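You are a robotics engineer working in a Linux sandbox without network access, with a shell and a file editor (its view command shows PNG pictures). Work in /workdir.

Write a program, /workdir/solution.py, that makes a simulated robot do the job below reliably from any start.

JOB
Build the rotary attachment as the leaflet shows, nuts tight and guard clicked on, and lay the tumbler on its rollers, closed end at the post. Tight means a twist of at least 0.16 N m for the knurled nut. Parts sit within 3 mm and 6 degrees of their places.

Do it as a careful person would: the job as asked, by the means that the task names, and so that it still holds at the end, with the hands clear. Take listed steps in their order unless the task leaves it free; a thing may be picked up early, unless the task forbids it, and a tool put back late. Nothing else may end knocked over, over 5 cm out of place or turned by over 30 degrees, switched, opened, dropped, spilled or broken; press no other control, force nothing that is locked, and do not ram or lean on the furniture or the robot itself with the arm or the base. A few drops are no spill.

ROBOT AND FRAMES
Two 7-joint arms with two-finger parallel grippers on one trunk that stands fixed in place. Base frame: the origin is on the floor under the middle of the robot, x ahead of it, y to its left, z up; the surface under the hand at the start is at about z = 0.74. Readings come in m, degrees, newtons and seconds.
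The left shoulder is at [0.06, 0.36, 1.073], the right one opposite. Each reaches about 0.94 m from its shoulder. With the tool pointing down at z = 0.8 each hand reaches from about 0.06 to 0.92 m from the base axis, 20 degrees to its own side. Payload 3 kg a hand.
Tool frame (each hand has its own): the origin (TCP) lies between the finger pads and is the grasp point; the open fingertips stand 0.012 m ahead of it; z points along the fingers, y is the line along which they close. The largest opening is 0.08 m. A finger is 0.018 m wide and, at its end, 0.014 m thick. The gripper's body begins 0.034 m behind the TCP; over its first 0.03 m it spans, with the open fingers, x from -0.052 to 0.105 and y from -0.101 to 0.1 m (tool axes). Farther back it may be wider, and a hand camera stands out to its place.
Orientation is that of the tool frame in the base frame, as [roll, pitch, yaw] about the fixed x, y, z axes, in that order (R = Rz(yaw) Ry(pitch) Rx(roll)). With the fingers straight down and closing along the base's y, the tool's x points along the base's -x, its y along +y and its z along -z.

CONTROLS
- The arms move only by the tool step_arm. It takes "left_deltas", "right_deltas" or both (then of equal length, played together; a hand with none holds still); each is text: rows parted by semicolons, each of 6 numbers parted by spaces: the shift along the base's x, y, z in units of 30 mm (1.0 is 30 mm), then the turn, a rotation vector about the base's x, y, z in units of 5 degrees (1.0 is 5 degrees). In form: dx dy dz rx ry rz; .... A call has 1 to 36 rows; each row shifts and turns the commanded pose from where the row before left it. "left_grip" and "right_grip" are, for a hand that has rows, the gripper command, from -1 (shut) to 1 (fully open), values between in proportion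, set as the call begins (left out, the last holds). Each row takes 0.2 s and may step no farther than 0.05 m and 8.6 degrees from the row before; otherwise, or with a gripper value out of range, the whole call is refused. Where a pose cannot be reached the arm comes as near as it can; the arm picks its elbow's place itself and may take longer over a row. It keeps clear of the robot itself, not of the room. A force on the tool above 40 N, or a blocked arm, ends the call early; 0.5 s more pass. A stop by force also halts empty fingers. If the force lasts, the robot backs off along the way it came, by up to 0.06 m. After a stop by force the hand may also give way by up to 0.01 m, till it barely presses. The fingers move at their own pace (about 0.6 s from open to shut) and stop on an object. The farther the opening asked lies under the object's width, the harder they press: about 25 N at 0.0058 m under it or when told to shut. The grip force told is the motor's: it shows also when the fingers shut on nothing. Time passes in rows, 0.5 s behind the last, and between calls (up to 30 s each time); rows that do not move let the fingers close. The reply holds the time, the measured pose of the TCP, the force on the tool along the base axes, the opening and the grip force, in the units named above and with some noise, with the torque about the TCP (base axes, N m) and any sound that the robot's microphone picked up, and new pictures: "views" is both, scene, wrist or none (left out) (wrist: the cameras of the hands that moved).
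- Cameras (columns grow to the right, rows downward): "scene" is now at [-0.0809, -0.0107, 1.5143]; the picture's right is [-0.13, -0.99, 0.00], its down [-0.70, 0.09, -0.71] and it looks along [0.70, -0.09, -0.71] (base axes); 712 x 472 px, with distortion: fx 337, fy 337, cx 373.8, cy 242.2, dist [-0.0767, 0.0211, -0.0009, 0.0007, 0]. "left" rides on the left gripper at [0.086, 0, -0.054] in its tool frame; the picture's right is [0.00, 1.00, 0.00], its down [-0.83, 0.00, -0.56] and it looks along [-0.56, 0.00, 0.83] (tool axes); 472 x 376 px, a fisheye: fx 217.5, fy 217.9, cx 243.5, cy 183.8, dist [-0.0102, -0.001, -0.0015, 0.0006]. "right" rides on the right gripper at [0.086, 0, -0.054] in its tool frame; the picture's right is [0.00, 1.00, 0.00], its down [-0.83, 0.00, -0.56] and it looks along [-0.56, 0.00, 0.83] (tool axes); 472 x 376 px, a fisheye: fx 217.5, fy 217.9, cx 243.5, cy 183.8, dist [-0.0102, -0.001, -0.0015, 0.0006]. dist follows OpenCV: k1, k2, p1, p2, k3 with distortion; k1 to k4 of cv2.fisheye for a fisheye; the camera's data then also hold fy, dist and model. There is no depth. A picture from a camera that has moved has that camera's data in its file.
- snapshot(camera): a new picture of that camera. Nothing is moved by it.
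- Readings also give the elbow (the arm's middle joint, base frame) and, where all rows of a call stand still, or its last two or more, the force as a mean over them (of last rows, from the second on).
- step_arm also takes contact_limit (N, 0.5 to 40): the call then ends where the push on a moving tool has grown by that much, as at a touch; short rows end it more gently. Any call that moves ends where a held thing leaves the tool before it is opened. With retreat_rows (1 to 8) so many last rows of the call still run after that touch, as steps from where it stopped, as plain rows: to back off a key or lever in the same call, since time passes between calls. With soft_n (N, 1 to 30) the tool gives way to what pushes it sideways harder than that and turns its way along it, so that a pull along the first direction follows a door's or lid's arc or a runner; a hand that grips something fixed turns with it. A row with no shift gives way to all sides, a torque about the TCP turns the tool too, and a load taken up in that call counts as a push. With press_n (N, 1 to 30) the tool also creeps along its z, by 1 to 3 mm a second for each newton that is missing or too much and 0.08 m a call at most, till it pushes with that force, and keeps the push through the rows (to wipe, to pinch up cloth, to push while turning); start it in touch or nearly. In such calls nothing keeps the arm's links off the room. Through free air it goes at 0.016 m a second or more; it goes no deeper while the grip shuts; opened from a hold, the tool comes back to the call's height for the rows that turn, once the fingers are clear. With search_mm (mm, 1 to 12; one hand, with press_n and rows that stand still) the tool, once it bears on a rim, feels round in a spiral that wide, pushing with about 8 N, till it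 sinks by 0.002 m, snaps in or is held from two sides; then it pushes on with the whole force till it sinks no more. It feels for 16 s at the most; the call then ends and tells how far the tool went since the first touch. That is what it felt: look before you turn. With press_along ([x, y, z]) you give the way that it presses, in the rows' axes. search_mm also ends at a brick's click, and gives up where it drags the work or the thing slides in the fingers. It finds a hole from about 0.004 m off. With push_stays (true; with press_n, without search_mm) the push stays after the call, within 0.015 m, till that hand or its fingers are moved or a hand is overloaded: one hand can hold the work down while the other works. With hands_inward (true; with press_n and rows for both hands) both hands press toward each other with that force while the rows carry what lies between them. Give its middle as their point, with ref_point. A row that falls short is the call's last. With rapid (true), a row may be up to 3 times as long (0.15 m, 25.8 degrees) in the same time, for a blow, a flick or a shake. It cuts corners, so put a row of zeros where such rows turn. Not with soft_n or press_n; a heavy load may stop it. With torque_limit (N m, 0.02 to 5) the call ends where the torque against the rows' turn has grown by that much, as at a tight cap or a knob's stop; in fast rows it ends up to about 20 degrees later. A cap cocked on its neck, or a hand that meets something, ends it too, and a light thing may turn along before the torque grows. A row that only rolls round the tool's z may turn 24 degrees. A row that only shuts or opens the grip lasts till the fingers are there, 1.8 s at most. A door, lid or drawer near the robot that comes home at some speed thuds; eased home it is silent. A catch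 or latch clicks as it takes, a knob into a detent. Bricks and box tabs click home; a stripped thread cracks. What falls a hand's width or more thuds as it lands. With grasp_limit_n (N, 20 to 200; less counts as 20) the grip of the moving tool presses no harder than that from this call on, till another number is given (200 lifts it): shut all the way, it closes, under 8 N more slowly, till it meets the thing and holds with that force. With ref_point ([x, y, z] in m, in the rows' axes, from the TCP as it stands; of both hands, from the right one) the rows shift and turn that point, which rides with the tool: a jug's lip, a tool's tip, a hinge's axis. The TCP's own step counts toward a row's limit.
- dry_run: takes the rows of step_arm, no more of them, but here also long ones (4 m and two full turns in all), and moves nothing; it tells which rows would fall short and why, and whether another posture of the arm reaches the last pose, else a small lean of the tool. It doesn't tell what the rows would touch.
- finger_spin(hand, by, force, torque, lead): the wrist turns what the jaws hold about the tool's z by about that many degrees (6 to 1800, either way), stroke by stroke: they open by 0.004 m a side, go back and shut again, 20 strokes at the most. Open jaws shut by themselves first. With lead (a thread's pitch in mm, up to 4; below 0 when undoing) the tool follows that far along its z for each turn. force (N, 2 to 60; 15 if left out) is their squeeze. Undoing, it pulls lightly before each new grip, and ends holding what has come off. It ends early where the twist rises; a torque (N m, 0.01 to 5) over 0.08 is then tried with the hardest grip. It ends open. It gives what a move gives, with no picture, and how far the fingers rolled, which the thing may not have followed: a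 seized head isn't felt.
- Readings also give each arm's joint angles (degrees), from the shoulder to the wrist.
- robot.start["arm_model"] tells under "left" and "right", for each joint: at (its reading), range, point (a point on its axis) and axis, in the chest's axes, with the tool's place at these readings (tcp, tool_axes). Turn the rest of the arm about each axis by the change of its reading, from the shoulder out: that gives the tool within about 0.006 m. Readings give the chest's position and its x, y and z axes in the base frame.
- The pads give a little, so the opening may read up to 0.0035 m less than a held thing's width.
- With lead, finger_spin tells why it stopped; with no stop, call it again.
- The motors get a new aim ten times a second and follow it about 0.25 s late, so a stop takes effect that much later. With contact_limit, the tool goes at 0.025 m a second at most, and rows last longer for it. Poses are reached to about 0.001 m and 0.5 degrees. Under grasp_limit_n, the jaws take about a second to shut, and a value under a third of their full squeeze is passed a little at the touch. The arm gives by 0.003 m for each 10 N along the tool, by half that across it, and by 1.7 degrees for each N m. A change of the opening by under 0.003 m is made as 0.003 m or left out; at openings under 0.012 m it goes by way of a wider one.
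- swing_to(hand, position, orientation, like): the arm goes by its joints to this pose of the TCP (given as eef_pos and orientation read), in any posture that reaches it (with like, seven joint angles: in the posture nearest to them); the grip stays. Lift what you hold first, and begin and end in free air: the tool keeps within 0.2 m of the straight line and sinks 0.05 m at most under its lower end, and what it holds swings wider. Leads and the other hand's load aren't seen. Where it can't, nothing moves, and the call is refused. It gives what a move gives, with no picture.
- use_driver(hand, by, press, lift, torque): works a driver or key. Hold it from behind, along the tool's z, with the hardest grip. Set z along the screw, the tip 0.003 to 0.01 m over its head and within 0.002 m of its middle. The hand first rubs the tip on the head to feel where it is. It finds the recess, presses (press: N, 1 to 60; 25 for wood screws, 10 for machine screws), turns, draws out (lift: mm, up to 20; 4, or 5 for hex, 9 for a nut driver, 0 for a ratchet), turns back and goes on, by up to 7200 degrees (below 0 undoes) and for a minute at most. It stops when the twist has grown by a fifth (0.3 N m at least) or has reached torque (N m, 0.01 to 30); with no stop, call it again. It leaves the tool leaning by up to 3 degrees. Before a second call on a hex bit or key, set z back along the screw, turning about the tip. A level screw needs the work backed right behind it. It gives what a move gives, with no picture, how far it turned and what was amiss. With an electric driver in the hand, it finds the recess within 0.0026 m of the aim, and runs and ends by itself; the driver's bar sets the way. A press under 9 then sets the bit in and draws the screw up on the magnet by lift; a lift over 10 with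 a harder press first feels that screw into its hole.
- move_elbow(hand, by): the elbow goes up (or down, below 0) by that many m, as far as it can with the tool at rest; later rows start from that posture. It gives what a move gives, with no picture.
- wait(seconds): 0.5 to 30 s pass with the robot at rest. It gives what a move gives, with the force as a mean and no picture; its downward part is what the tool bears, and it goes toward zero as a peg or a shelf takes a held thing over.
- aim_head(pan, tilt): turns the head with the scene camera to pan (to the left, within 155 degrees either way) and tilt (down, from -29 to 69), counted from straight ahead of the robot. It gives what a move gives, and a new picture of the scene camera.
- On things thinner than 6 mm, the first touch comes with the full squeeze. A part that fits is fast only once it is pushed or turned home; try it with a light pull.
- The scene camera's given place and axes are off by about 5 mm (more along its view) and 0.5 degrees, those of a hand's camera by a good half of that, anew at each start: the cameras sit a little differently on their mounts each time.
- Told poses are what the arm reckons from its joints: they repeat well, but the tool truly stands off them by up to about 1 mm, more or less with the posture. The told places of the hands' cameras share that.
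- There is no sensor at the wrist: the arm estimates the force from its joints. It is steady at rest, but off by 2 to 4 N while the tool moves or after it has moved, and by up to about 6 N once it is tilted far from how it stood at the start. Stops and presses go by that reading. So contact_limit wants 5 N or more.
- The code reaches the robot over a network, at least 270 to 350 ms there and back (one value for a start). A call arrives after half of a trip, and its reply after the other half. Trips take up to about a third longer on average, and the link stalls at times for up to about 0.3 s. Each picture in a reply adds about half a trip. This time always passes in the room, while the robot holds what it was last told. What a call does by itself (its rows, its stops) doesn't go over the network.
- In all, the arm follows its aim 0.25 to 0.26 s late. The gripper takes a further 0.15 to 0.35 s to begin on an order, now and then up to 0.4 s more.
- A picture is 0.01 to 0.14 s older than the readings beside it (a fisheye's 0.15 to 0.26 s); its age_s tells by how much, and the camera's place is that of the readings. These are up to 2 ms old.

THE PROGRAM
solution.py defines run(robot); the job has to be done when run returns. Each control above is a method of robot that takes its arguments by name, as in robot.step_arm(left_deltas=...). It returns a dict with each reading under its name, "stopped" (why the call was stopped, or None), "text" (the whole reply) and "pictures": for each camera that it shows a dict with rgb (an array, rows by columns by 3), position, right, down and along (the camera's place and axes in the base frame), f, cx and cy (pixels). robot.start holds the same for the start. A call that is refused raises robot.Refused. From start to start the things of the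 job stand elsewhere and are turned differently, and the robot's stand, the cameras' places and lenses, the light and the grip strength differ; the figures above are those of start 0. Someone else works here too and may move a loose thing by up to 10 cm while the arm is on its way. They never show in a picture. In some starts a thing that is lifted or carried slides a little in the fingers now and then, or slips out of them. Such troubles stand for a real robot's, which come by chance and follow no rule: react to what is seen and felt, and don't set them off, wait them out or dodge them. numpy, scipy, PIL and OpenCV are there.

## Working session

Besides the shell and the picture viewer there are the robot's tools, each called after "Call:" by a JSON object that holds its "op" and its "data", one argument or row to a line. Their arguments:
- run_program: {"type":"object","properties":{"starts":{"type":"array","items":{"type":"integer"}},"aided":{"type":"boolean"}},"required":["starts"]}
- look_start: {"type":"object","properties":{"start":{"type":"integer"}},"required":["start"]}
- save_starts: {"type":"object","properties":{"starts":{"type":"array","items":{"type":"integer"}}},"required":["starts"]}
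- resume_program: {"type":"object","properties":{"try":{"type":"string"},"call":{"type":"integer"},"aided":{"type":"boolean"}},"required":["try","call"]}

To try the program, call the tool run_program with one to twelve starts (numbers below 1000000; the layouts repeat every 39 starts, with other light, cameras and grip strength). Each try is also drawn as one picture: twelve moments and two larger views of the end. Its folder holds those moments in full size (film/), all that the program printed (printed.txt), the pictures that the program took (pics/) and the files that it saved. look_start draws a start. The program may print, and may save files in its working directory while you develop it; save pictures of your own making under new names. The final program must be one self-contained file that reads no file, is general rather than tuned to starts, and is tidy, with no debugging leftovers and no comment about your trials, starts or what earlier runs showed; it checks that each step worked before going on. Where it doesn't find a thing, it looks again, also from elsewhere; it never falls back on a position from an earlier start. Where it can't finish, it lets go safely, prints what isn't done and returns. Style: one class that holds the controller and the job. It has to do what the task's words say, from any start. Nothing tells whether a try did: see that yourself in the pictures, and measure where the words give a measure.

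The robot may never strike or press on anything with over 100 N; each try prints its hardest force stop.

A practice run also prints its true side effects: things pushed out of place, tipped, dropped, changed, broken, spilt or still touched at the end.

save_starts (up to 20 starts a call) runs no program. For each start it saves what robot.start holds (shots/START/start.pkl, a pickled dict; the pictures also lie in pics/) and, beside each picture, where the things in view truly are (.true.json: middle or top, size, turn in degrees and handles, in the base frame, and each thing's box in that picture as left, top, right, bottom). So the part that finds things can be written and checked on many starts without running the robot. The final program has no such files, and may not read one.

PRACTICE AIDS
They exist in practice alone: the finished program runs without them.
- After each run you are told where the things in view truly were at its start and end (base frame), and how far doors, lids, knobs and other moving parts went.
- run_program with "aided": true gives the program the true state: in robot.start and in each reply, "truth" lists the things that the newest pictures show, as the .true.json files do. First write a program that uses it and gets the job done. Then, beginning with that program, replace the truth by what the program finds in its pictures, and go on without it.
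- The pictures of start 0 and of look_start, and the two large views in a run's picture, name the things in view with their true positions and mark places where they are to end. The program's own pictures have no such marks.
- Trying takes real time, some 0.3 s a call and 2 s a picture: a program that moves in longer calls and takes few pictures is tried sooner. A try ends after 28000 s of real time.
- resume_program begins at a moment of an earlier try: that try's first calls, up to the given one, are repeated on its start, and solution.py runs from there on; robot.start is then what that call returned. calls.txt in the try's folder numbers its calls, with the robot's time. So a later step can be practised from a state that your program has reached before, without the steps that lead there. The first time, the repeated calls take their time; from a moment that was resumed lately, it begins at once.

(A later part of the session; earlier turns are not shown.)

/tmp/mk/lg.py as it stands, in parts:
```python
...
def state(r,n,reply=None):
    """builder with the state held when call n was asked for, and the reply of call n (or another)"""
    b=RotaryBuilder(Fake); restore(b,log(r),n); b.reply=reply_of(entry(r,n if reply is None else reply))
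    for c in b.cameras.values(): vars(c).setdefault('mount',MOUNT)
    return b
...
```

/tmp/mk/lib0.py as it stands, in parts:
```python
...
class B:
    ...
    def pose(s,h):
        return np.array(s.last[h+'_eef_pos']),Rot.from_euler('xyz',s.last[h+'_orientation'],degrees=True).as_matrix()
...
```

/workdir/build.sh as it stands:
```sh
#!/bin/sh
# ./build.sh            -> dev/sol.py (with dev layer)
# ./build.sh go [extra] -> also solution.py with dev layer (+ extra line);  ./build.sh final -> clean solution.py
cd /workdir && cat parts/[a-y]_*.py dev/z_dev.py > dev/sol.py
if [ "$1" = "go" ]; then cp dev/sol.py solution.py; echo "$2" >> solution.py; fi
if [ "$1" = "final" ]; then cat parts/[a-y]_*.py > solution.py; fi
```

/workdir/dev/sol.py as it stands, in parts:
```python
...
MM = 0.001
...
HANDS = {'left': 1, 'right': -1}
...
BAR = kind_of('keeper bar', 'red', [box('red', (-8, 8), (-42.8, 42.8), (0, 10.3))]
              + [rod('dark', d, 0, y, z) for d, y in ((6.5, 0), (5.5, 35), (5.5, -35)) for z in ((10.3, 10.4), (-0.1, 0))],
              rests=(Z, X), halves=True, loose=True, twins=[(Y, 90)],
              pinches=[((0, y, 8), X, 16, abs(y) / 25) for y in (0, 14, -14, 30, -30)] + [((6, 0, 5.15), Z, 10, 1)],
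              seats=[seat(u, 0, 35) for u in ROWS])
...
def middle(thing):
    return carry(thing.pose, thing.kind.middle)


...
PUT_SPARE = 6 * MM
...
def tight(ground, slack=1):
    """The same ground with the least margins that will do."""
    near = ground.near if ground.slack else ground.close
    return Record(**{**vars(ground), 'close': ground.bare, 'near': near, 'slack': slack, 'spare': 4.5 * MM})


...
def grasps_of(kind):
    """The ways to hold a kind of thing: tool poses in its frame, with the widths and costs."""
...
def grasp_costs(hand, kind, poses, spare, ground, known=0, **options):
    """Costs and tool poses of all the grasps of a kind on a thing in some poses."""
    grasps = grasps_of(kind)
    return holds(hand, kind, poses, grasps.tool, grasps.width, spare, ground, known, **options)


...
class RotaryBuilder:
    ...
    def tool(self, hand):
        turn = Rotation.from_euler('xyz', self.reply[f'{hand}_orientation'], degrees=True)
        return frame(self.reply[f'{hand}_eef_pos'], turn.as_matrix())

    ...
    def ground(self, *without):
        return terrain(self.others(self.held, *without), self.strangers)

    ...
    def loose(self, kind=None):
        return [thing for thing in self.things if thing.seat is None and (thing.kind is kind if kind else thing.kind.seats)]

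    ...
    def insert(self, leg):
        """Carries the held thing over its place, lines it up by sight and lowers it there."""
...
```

```bash
cd /workdir/dev && cat > /tmp/t205.py <<'E'
import sys; sys.path.insert(0,'/workdir/dev')
from lg import *
r='028_start205'
b=state(r,90,89)
goal=b.base.pose@sorted(BAR.seats,key=lambda s:s[0,3])[0]
for t in b.loose(BAR):
    print('bar at',np.round(middle(t)/MM))
    for nm,g in (('norm',b.ground(t)),('tight',tight(b.ground(t)))):
        for hand in HANDS:
            pk=grasp_costs(hand,BAR,[t.pose],g.spare,g)[0][0]
            pl=grasp_costs(hand,BAR,[goal],PUT_SPARE,g)[0][0]
            G=grasps_of(BAR)
            tot=pk+pl+G.cost
            i=tot.argmin()
            print(nm,hand,'pick',np.isfinite(pk).sum(),round(pk.min(),2),'put',np.isfinite(pl).sum(),round(pl.min(),2),'both',np.isfinite(tot).sum(),round(tot.min(),2),np.round(G.tool[i][:3,3]/MM,1),np.round(G.tool[i][:3,2],2))
for t in b.things: print(t.kind.name,np.round(middle(t)/MM))
E
python /tmp/t205.py; python lg.py 028_start205 p 90,94 2
```

```text
bar at [595. 300. 758.]
norm left pick 0 inf put 17 0.91 both 0 inf [0. 0. 5.] [ 0. -0.  1.]
norm right pick 0 inf put 0 inf both 0 inf [0. 0. 5.] [ 0. -0.  1.]
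tight left pick 150 0.2 put 39 0.27 both 31 1.15 [ 0.  0. 11.] [ 0.  0. -1.]
tight right pick 35 2.99 put 0 inf both 0 inf [0. 0. 5.] [ 0. -0.  1.]
bar at [594. 265. 758.]
norm left pick 0 inf put 17 0.91 both 0 inf [0. 0. 5.] [ 0. -0.  1.]
norm right pick 0 inf put 0 inf both 0 inf [0. 0. 5.] [ 0. -0.  1.]
tight left pick 145 0.2 put 39 0.27 both 31 1.15 [ 0.  0. 11.] [ 0.  0. -1.]
tight right pick 99 1.57 put 0 inf both 0 inf [0. 0. 5.] [ 0. -0.  1.]
base [735. 166. 778.]
leaflet [917.  90. 870.]
tray [595. 191. 751.]
roller [711. 142. 784.]
roller [759. 142. 784.]
tumbler [866. 344. 796.]
motor [735. 271. 777.]
gear guard [628.  -2. 767.]
keeper bar [595. 300. 758.]
keeper bar [594. 265. 758.]
stop post [595.  90. 792.]
bearing block [759. 221. 772.]
bearing block [711. 221. 772.]
bearing block [759.  48. 772.]
bearing block [711.  48. 772.]
knurled nut [558. 198. 753.]
knurled nut [605. 149. 753.]
cradle [ 690. -161.  752.]
cradle [ 690. -101.  752.]
```

View /workdir/dev/m.png

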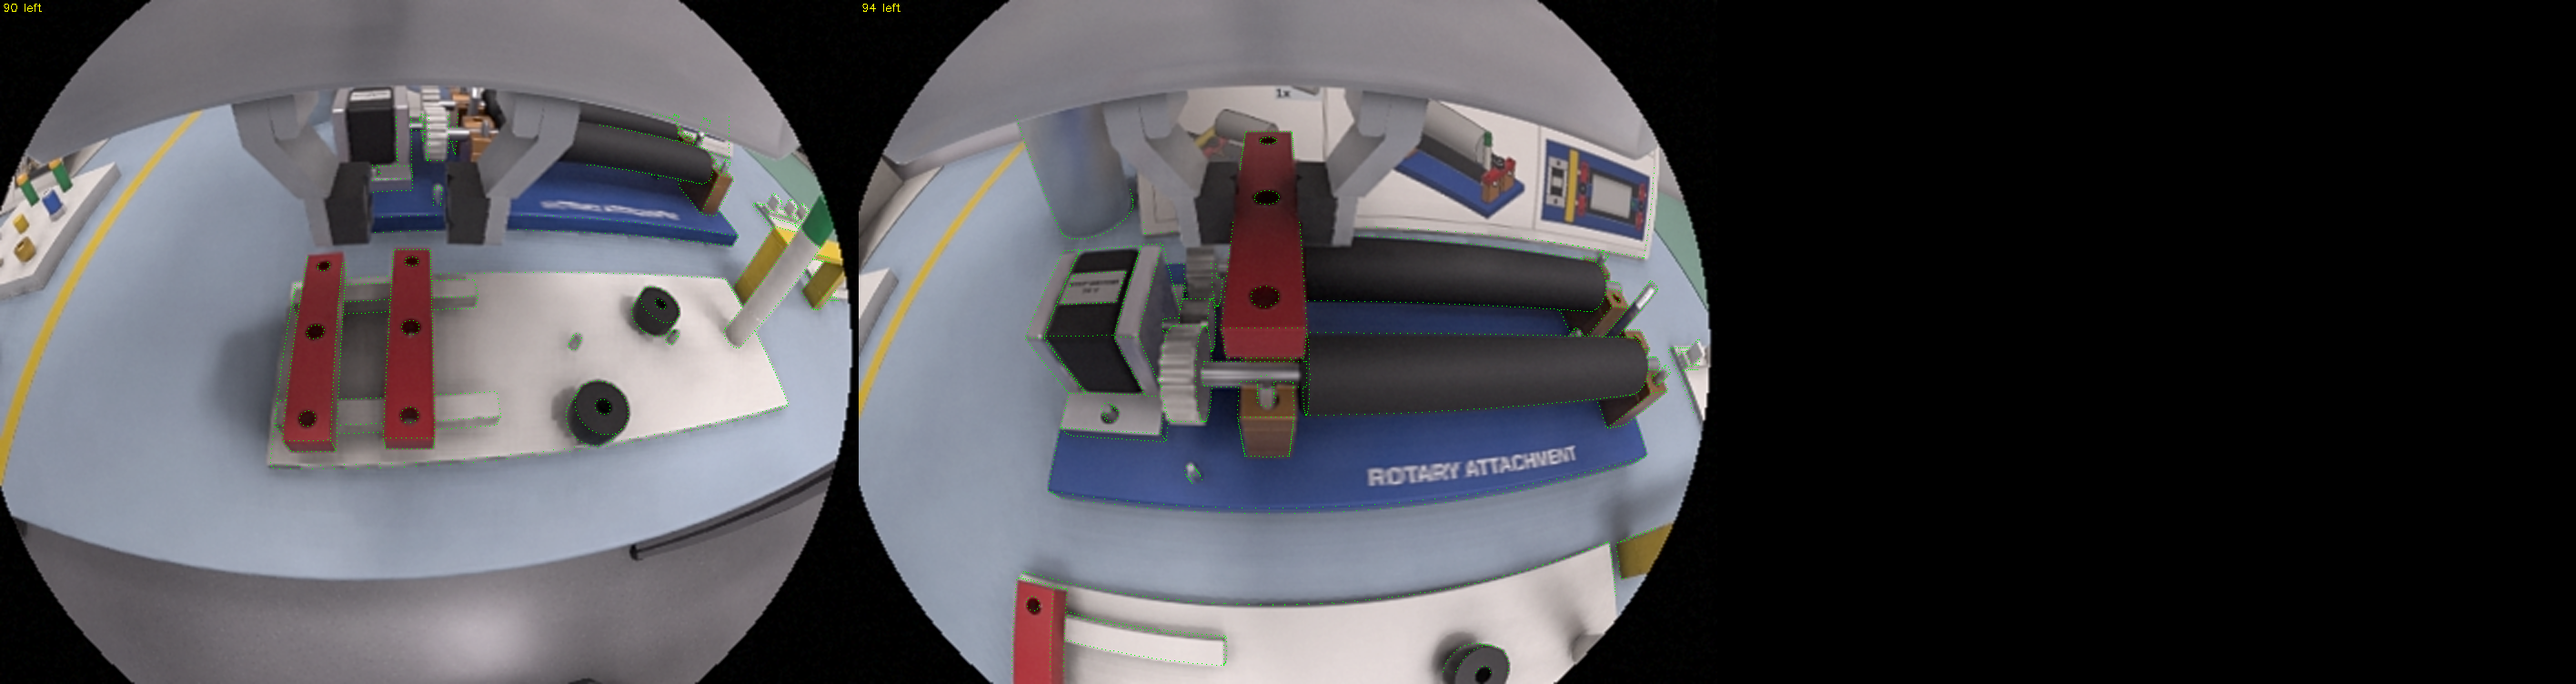

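```bash
cd /workdir && cat parts/a_geom.py parts/b_parts.py
```

```text
"""Builds the rotary attachment in the leaflet's order and lays the tumbler on its rollers.

Every part has a model made of boxes and rods. The hand cameras find the parts by colour and fit the
models to the edges in the pictures; the same models give a height map against which grasps, paths
and hand-overs are planned. Each part is looked at before it is taken, in the hand above its pins,
and again when it is seated.
"""
import contextlib
import itertools
import math
from functools import lru_cache
from types import SimpleNamespace as Record

import cv2
import numpy as np
from scipy import ndimage
from scipy.spatial import ConvexHull
from scipy.spatial.transform import Rotation

MM = 0.001
X, Y, Z = np.eye(3)
TABLE = 0.74
HANDS = {'left': 1, 'right': -1}


# ---------------------------------------------------------------------------------------- geometry

def frame(at=(0, 0, 0), turn=None):
    """A rigid transform from a position and a rotation matrix."""
    T = np.eye(4)
    T[:3, 3] = at
    if turn is not None:
        T[:3, :3] = turn
    return T


def rot(axis, degrees):
    """The rotation matrix for a turn about a unit axis."""
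    return cv2.Rodrigues(np.asarray(axis, float) * math.radians(degrees))[0]


def rotvec(turn):
    return Rotation.from_matrix(turn).as_rotvec()


def swing(start, end):
    """The smallest rotation that takes one unit vector to another."""
    axis = np.cross(start, end)
    if np.linalg.norm(axis) < 1e-9:
        axis = np.cross(start, np.roll(start, 1) + [0.1, 0.2, 0.3])
    return rot(unit(axis), angle(start, end))


def angle(a, b):
    return math.degrees(math.acos(np.clip(np.dot(a, b), -1, 1)))


def unit(v):
    v = np.asarray(v, float)
    return v / (np.linalg.norm(v, axis=-1, keepdims=True) + 1e-12)


def inverse(T):
    return frame(-T[:3, :3].T @ T[:3, 3], T[:3, :3].T)


def carry(T, points):
    return np.asarray(points, float) @ T[:3, :3].T + T[:3, 3]


def shifted(T, shift):
    return frame(T[:3, 3] + shift, T[:3, :3])


def turned(T, turn, pivot):
    """A pose rotated about a point."""
    return frame(pivot + turn @ (T[:3, 3] - pivot), turn @ T[:3, :3])


def corners_of(points):
    return points[ConvexHull(points).vertices]


def batches(count, size):
    """Slices that cut so many rows into pieces, to keep the arrays small."""
    return [slice(first, first + size) for first in range(0, count, size)]


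def box(stuff, x, y, z):
    """A box from its bounds in millimetres."""
    bounds = np.sort(np.array([x, y, z], float)) * MM
    return Record(stuff=stuff, round=False, pose=frame(bounds.mean(1)), half=(bounds[:, 1] - bounds[:, 0]) / 2)


def rod(stuff, diameter, x, y, z):
    """A cylinder in millimetres; of x, y and z the one along its axis is a (low, high) pair."""
    axis = [np.ndim(v) for v in (x, y, z)].index(1)
    low, high = (x, y, z)[axis]
    turn = np.roll(np.eye(3), axis + 1, axis=0)
    return Record(stuff=stuff, round=True, pose=frame([np.mean(v) * MM for v in (x, y, z)], turn),
                  half=np.array([diameter, diameter, high - low]) * MM / 2)


def moved(solid, T):
    return Record(stuff=solid.stuff, round=solid.round, pose=T @ solid.pose, half=solid.half)


def gather(placed):
    """Packs (shape, pose) pairs into arrays of solids in the base frame."""
    rows = [(i, solid, pose @ solid.pose) for i, (shape, pose) in enumerate(placed) for solid in shape]
    poses = np.array([r[2] for r in rows])
    return Record(owner=np.array([r[0] for r in rows]), stuff=np.array([r[1].stuff for r in rows]),
                  round=np.array([r[1].round for r in rows]), half=np.array([r[1].half for r in rows]),
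                  R=poses[:, :3, :3], at=poses[:, :3, 3])


def cast(solids, origin, rays):
    """The first solid on each ray (-1 for none), the distance to it and its normal there."""
    if len(rays) > 6000:
        return tuple(map(np.concatenate, zip(*(cast(solids, origin, rays[rows]) for rows in batches(len(rays), 6000)))))
    o = np.einsum('mji,mj->mi', solids.R, origin - solids.at)
    reach = np.linalg.norm(solids.half, axis=1)[:, None]
    ahead = (solids.at - origin) @ rays.T
    m, n = np.nonzero((ahead > -reach) & (((solids.at - origin) ** 2).sum(1)[:, None] - ahead ** 2 < reach ** 2))
    o, h, is_round = o[m], solids.half[m], solids.round[m]
    d = np.einsum('kji,kj->ki', solids.R[m], rays[n])
    d[np.abs(d) < 1e-9] = 1e-9
    enter, leave = (-np.sign(d) * h - o) / d, (np.sign(d) * h - o) / d
    a, b = (d[:, :2] ** 2).sum(1), (d[:, :2] * o[:, :2]).sum(1)
    root = np.sqrt(np.maximum(b * b - a * ((o[:, :2] ** 2).sum(1) - h[:, 0] ** 2), 0))
    enter[is_round, :2] = ((-b - root) / a)[is_round, None]
    leave[is_round, :2] = ((-b + root) / a)[is_round, None]
    t, face = enter.max(1), enter.argmax(1)
    hits = np.nonzero((t < leave.min(1)) & (t > 0))[0]
    hits = hits[np.argsort(-t[hits])]
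    first = np.full(len(rays), -1)
    first[n[hits]] = hits
    seen = first >= 0
    k = first[seen]
    local = np.eye(3)[face[k]] * -np.sign(d[k])
    curved = is_round[k] & (face[k] < 2)
    local[curved] = unit((o[k] + t[k, None] * d[k]) * [1, 1, 0])[curved]
    index, distance, normal = np.full(len(rays), -1), np.full(len(rays), 9.0), np.zeros((len(rays), 3))
    index[seen], distance[seen], normal[seen] = m[k], t[k], np.einsum('kij,kj->ki', solids.R[m[k]], local)
    return index, distance, normal


def from_above(shape, pose, xs, ys):
    """The height (-1 where there is none) and the stuff of a shape over a grid."""
    eye = pose[:3, 3] + 100 * Z
    grid = np.stack(np.meshgrid(xs, ys, [pose[2, 3]], indexing='ij'), -1).reshape(-1, 3)
    solids = gather([(shape, pose)])
    rays = unit(grid - eye)
    index, distance, _ = cast(solids, eye, rays)
    height = np.where(index >= 0, eye[2] + distance * rays[:, 2], -1)
    stuff = np.where(index >= 0, solids.stuff[index], '')
    return height.reshape(len(xs), -1).astype(np.float32), stuff.reshape(len(xs), -1)


def gap(shape, points):
    """The signed distance of points from a shape."""
    least = np.full(points.shape[:-1], np.inf)
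    for solid in shape:
        local = carry(inverse(solid.pose), points)
        q = np.abs(local) - solid.half
        if solid.round:
            q = np.stack([np.hypot(local[..., 0], local[..., 1]) - solid.half[0], q[..., 2]], -1)
        least = np.minimum(least, np.linalg.norm(np.maximum(q, 0), axis=-1) + np.minimum(q.max(-1), 0))
    return least


def skin(shape, pitch):
    """Points spread over the surfaces of a shape."""
    points = []
    for solid in shape:
        axes = [np.linspace(-1, 1, int(2 * h / pitch) + 2) for h in solid.half]
        grid = np.stack(np.meshgrid(*axes), -1).reshape(-1, 3)
        grid = grid[np.abs(grid).max(1) == 1]
        if solid.round:
            grid[:, :2] = unit(grid[:, :2]) * np.abs(grid[:, :2]).max(1, keepdims=True)
        points.append(carry(solid.pose, grid * solid.half))
    return np.vstack(points)


def creases(shape, eye, pitch):
    """Points and directions along the edges and outlines of a shape, for an eye in its frame."""
    points, tangents = [], []
    for solid in shape:
        radius, _, height = solid.half
        if solid.round:
            angles = np.linspace(0, 2 * np.pi, int(np.clip(2 * np.pi * radius / pitch, 6, 80)), endpoint=False)
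            ring = np.stack([np.cos(angles), np.sin(angles), 0 * angles], 1)
            for end in (height, -height) if height > 0.3 * MM else (0,):
                points.append(carry(solid.pose, ring * radius + end * Z))
                tangents.append(ring[:, [1, 0, 2]] * [-1, 1, 0] @ solid.pose[:3, :3].T)
            ex, ey, _ = (eye - solid.pose[:3, 3]) @ solid.pose[:3, :3]
            spread = math.acos(min(1, radius / (math.hypot(ex, ey) + 1e-9)))
            sides = [math.atan2(ey, ex) + side * spread for side in (1, -1)]
            lines = [(2, radius * np.array([[math.cos(a), math.sin(a), 0] for a in sides]))]
        else:
            corners = np.array([[0, 1, 1], [0, 1, -1], [0, -1, 1], [0, -1, -1]])
            lines = [(axis, np.roll(corners, axis, 1) * solid.half) for axis in range(3)]
        for axis, starts in lines:
            if solid.half[axis] > 0.3 * MM:
                count = int(np.clip(2 * solid.half[axis] / pitch, 2, 60))
                local = np.repeat(starts[:, None], count, 1)
                local[..., axis] = ((np.arange(count) + 0.5) / count * 2 - 1) * solid.half[axis]
                points.append(carry(solid.pose, local.reshape(-1, 3)))
                tangents.append(np.tile(solid.pose[:3, axis], (len(points[-1]), 1)))
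    return np.vstack(points), np.vstack(tangents)


# ------------------------------------------------------------------------------------------- parts

SIDES = (1, -1)
PLATE_TOP = 14
ROWS = (-54.5, 118.5)
LYING = rot(Y, 90)


def kind_of(name, stuffs, shape, rests=(Z,), halves=False, twins=(), pinches=(), seats=(), sign=None, loose=False,
            entry=(0, 0, 0)):
    """A kind of thing.

    stuffs: the colours it is found by; rests: the own axes that can point up; halves: whether half a
    turn about its z leaves it the same; twins: turns (axis, degrees) after which it looks nearly the
    same; pinches: (point in mm, closing axis, width in mm, cost); seats: its places in the plate's
    frame; sign: the shape to scan for, if not the whole; loose: whether it often lies askew; entry:
    where it is lowered to, from its seat, in mm.
    """
    is_round = all(solid.round for solid in shape)
    points = skin(shape, 4 * MM)
    bulk = max(shape, key=lambda solid: solid.half.prod()).stuff
    body = skin([solid for solid in shape if solid.stuff == bulk], 8 * MM)
    core = (body.min(0) + body.max(0)) / 2
    turns = range(0, 360, 15) if is_round else (0, 180) if halves else (0,)
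    return Record(name=name, stuffs=stuffs.split(), shape=shape, rests=rests, round=is_round, pinches=pinches,
                  turns=np.array([frame(turn=rot(Z, a)) for a in turns]),
                  twins=[turned(np.eye(4), rot(*twin), core) for twin in twins],
                  seats=seats, sign=sign or shape, loose=loose, entry=np.array(entry) * MM, skin=points, core=core,
                  corners=corners_of(points), middle=(points.min(0) + points.max(0)) / 2,
                  radius=np.linalg.norm(np.ptp(points, axis=0)) / 2)


def thing_of(kind, pose):
    """A thing that is not built in yet. It is sure if it cannot have been taken for a look-alike pose."""
    return Record(kind=kind, pose=pose, seat=None, quality=0, sure=False)


def seat(u, v, height, turn=None):
    return frame(np.array([u, v, PLATE_TOP + height]) * MM, turn)


def pins(diameter, us, vs, top):
    return [rod('steel', diameter, u, v, (13, top)) for u in us for v in vs]


BASE = kind_of('base', 'blue', [box('blue', (-140, 140), (-60, 60), (3, 13.3))]
               + pins(4.5, [-113.5], (29, -29), 27) + pins(4, [-80], (50, -50), 24) + pins(5.5, [90.5], [0], 36)
               + pins(4.5, ROWS, (35, -35), 58) + pins(4, ROWS, (13, -13), 25) + pins(5.5, ROWS, [0], 73),
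               sign=[box('blue', (-140, 140), (-60, 60), (3, 13.3))])
TRAY = kind_of('tray', 'white', [box('white', (-45, 45), (-127, 127), (0, 5))]
               + [box('white', (23 * s, 33 * s), (43.5, 123.5), (5, 13)) for s in SIDES]
               + [rod('steel', 4, 0, y, (5, top)) for y, top in ((3.5, 12), (-51.5, 12), (-101.5, 22))],
               sign=[box('white', (-45, 45), (-127, 127), (0, 5))])
LEAFLET = kind_of('leaflet', 'white', [moved(box('white', (0, 1), (-211, 211), (0, 297)), frame(2 * MM * Z, rot(Y, 30)))],
                  sign=[box('white', (0, 16), (-211, 211), (0, 4))])
CRADLE = kind_of('cradle', 'white', [box('white', (-50, 68), (-29, 29), (0, 4))]
                 + [box('white', x, (-29, 29), (4, 10)) for x in ((-42, -30), (48, 60))]
                 + [box('white', x, (13.5 * s, 20 * s), (10, 25)) for x in ((-42, -30), (48, 60)) for s in SIDES])
BLOCK = kind_of('bearing block', 'brass', [box('brass', (-8, 8), (-17, 17), (0, 26))]
                + [box('brass', (-8, 8), (5.5 * s, 17 * s), (26, 35)) for s in SIDES]
                + [rod('dark', 5.5, 0, 11 * s, z) for s in SIDES for z in ((35, 35.1), (-0.1, 0))],
                rests=(Z, X, Y, -Z), halves=True, twins=[(X, 90), (X, 180), (X, 270)],
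                pinches=[((0, 0, 25), X, 16, 0), ((0, 0, 17), X, 16, 0.6), ((0, 0, 20), Y, 34, 1), ((0, 0, 28), Y, 34, 1.5),
                         ((0, 0, 9), Y, 34, 1.5)] + [((0, 8 * s, z), X, 16, 2) for s in SIDES for z in (9, 25)],
                seats=[seat(u, v, 0) for u in ROWS for v in (24, -24)])
MOTOR = kind_of('motor', 'black',
                [box('steel', (-21, 21), (-36, 36), (0, 8)), box('black', (-13, 13), (-20.4, 20.4), (8, 46)),
                 box('white', (-10.3, 10.3), (-7.1, 7.1), (46, 46.1)),
                 rod('steel', 5, (21, 29), 0, 24.5), rod('white', 19, (29, 39), 0, 24.5)]
                + [box('steel', (13 * s, 21 * s), (-21, 21), (8, 46)) for s in SIDES]
                + [rod('dark', 6.6, 0, 29 * s, (8, 8.1)) for s in SIDES],
                rests=(Z, X, -Z, unit([0, 0.93, -0.367]), unit([0, -0.93, -0.367]), -X), twins=[(Z, 180)],
                pinches=[((0, 0, 32), Y, 41, 0), ((0, 0, 43), X, 42, 1), ((0, 0, 4), X, 42, 3)]
                + [((10 * s, 0, 34), Y, 41, 2) for s in SIDES]
                + [((0, y * s, z), X, 42, 3) for y, z in ((16, 40), (20, 30), (20, 18), (24, 5)) for s in SIDES],
                seats=[seat(-113.5, 0, 0)])
ROLLER = kind_of('roller', 'black', [rod('black', 26, 0, 0, (-65.5, 84)), rod('white', 30.5, 0, 0, (-107.5, -97.5)),
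                                     rod('steel', 8, 0, 0, (-97.5, -65.5)), rod('steel', 8, 0, 0, (84, 108.5))],
                 rests=(X,), loose=True, twins=[(X, 180)],
                 pinches=[((0, 0, 8 + d), Y, 26, abs(d) / 40) for d in (0, -20, 20, -55, 60)],
                 seats=[seat(23.5, v, 30, LYING) for v in (24, -24)])
BAR = kind_of('keeper bar', 'red', [box('red', (-8, 8), (-42.8, 42.8), (0, 10.3))]
              + [rod('dark', d, 0, y, z) for d, y in ((6.5, 0), (5.5, 35), (5.5, -35)) for z in ((10.3, 10.4), (-0.1, 0))],
              rests=(Z, X), halves=True, loose=True, twins=[(Y, 90)],
              pinches=[((0, y, 8), X, 16, abs(y) / 25) for y in (0, 14, -14, 30, -30)] + [((6, 0, 5.15), Z, 10, 1)],
              seats=[seat(u, 0, 35) for u in ROWS])
NUT = kind_of('knurled nut', 'black', [rod('black', 21.6, 0, 0, (4.6, 15)), rod('steel', 12, 0, 0, (0, 4.6)),
                                       rod('dark', 6, 0, 0, (15, 15.1)), rod('dark', 6, 0, 0, (-0.1, 0))],
              rests=(Z, unit(X + Z), X, -Z), loose=True, twins=[(X, 180)], pinches=[((0, 0, 11), Y, 22, 0)],
              seats=[seat(u, 0, 45) for u in ROWS], entry=(0, 0, 6))
GUARD = kind_of('gear guard', 'yellow', [box('yellow', (-9.5, 9.5), (-56, 56), (50, 54))]
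                + [box('yellow', (-9.5, 9.5), (42 * s, 56 * s), (0, 50)) for s in SIDES],
                rests=(Z, X, -Z), halves=True,
                pinches=[((0, y, 53), X, 19, abs(y) / 60) for y in (0, 33, -33)]
                + [((0, 49 * s, 50), X, 19, 0.4) for s in SIDES]
                + [((0, 49 * s, z), Y, 14, 2) for s in SIDES for z in (12, 22, 29)],
                seats=[seat(-80, 0, 0)])
POST = kind_of('stop post', 'green white', [rod('white', 13.6, 0, 0, (0, 76.4)), rod('green', 13.6, 0, 0, (76.4, 94.6))],
               rests=(Z, X), pinches=[((0, 0, z), Y, 14, cost) for z, cost in ((84, 0), (62, 0.5), (36, 3), (10, 4))],
               seats=[seat(90.5, 0, 0)])
TUMBLER = kind_of('tumbler', 'black mirror', [rod('mirror', 56.4, 0, 0, (0, 112)), rod('black', 53.2, 0, 0, (112, 112.1))],
                  rests=(Z, X), twins=[(X, 180)], pinches=[((0, 0, z), Y, 56, (z - 56) / 40) for z in (56, 75, 85, 92, 99)],
                  seats=[seat(82.5, 0, 63.2, LYING.T)], entry=(-7, 0, 0))
ORDER = (BLOCK, MOTOR, ROLLER, BAR, NUT, GUARD, POST, TUMBLER)

HAND_BODY = [box('hand', (-21, 21), (-103, 103), (-100, -34)), box('hand', (20, 105), (-13, 13), (-85, -40)),
             box('hand', (-52, -20), (-25, 25), (-85, -38)), rod('hand', 96, 0, 0, (-260, -100))]


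def fingers(opening, grow=0):
    """Both fingers in the tool frame at an opening (m), thickened by some millimetres."""
    inner = opening / MM / 2
    pieces = ((9, 0, 14.5, -6, 12), (9.5, 4, 21, -14, -5), (10.5, 3, 28, -34, -14))
    return [box('hand', (-w - grow, w + grow), (s * (inner + near), s * (inner + far + grow)), (back - grow, tip + grow))
            for w, near, far, back, tip in pieces for s in SIDES]


def resting(kind, up, yaw, at):
    """The pose of a thing that stands over a point with the given own axis up."""
    turn = rot(Z, yaw) @ swing(up, Z)
    centre = turn @ kind.middle
    return frame(np.asarray(at) - [centre[0], centre[1], (kind.skin @ turn[2]).min()], turn)


def middle(thing):
    return carry(thing.pose, thing.kind.middle)


def mismatch(kind, a, b):
    """The distance (m) and the angle (degrees) between two poses of a thing, symmetry allowed for."""
    distance = np.linalg.norm(carry(a, kind.middle) - carry(b, kind.middle))
    if kind.round:
        return distance, angle(a[:3, 2], b[:3, 2])
    return distance, math.degrees(min(np.linalg.norm(rotvec((a @ turn)[:3, :3] @ b[:3, :3].T)) for turn in kind.turns))


def overlap(a, b):
    """Whether two things would be in the same place."""
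    inside = gap(b.kind.shape, carry(inverse(b.pose) @ a.pose, a.kind.skin)).min() < -4 * MM
    return inside or (a.kind is b.kind and np.linalg.norm(middle(a) - middle(b)) < 0.012)
```

```bash
cd /workdir && ./build.sh final && grep -nE "truth|debug|trial|open\(|print\(|pickle|import |TODO|[Ss]tart [0-9]|run [0-9]|earlier|np\.load|imread" solution.py; grep -nE "^\s*#" solution.py; python -m pyflakes solution.py 2>/dev/null | head; python - <<'E'
import ast,re
src=open('/workdir/solution.py').read(); t=ast.parse(src)
names=[n.name for n in ast.walk(t) if isinstance(n,(ast.FunctionDef,ast.ClassDef))]
print('unused:',[n for n in names if len(re.findall(r'\b'+n+r'\b',src))<2])
tops=[x.id for n in t.body if isinstance(n,ast.Assign) for tg in n.targets for x in ast.walk(tg) if isinstance(x,ast.Name)]
print('unused consts:',[n for n in tops if len(re.findall(r'\b'+n+r'\b',src))<2])
print(len(src.splitlines()),'lines; classes',[n.name for n in t.body if isinstance(n,ast.ClassDef)], max(map(len,src.splitlines())))
E
cd dev && (timeout 500 python mock.py 0 10 14 19 22 > /tmp/mock_a.txt 2>&1); tail -12 /tmp/mock_a.txt
```

```text
8:import contextlib
9:import itertools
10:import math
11:from functools import lru_cache
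12:from types import SimpleNamespace as Record
14:import cv2
15:import numpy as np
16:from scipy import ndimage
17:from scipy.spatial import ConvexHull
18:from scipy.spatial.transform import Rotation
1394:        print(f'{self.reply["clock"]:6.1f} s  {text}')
26:# ---------------------------------------------------------------------------------------- geometry
213:# ------------------------------------------------------------------------------------------- parts
355:# ------------------------------------------------------------------------------------------ vision
357:# Mean and spread of log(red / green), log(blue / green) and log brightness, against the hand's grey.
810:# ----------------------------------------------------------------------------- reach and clearance
1361:# ----------------------------------------------------------------------------------------- the job
1396:    # Moving
1537:    # Looking
1832:    # Planning
2010:    # Handling
2189:    # The leaflet's steps
unused: ['__init__']
unused consts: []
2352 lines; classes ['RotaryBuilder'] 130
L10 d0 s0 cpu25 calls261 t631 blL7/7(1) blL7/7(1) blL7/7(4) tu>L0/0(8) blL15/15(3) moL7/7(1) roL7/7(1) roL15/15(3) baL0/0(9) baL0/0(1) nuL7/7(2) [L0 270 z14] nuL7/7(1) [L0 270 z14] guL0/0(2) poL0/0(0) tuL60/30(6) OK
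L14 d0 s0 cpu19 calls309 t745 blL0/0(1) blL7/7(1) blL30/30(7) blL7/7(1) moL7/7(2) roL15/15(4) roL23/22(6) baL0/0(3) baL30/30(6) nuL22/22(2) [L0 270 z14] nuL7/7(1) [L14 100 z17] guL0/0(2) poL7/7(0) tuL52/37(6) OK
L19 d0 s0 cpu23 calls279 t685 blL7/7(1) blL22/22(2) tu>L15/15(7) blL0/0(1) bl>L15/15(7) blL7/7(1) mo>L0/0(6) moL0/0(0) roL15/15(2) roR7/9(2) baL0/0(2) baL0/0(1) nuL0/0(1) [L0 270 z14] nuL7/7(2) [L0 270 z14] guL0/0(2) poL0/0(0) tuL60/30(6) OK
L22 d0 s0 cpu19 calls275 t675 blL15/15(2) blL7/7(1) tu>R7/7(7) blR0/0(1) blL22/22(2) moL0/0(0) roR0/4(1) roR0/0(1) baR7/7(3) baR0/0(1) nuR7/7(1) [R0 270 z14] nu>R22/48(13) nuR0/0(1) [R0 270 z14] guR7/7(2) poR0/0(1) tuR67/24(8) OK
```

```bash
cd /workdir && ./build.sh final && cp solution.py dev/final_029.py && md5sum solution.py
```

```text
ba8de4186f9ffbedd9d3f270cbfdc8f5  solution.py
```

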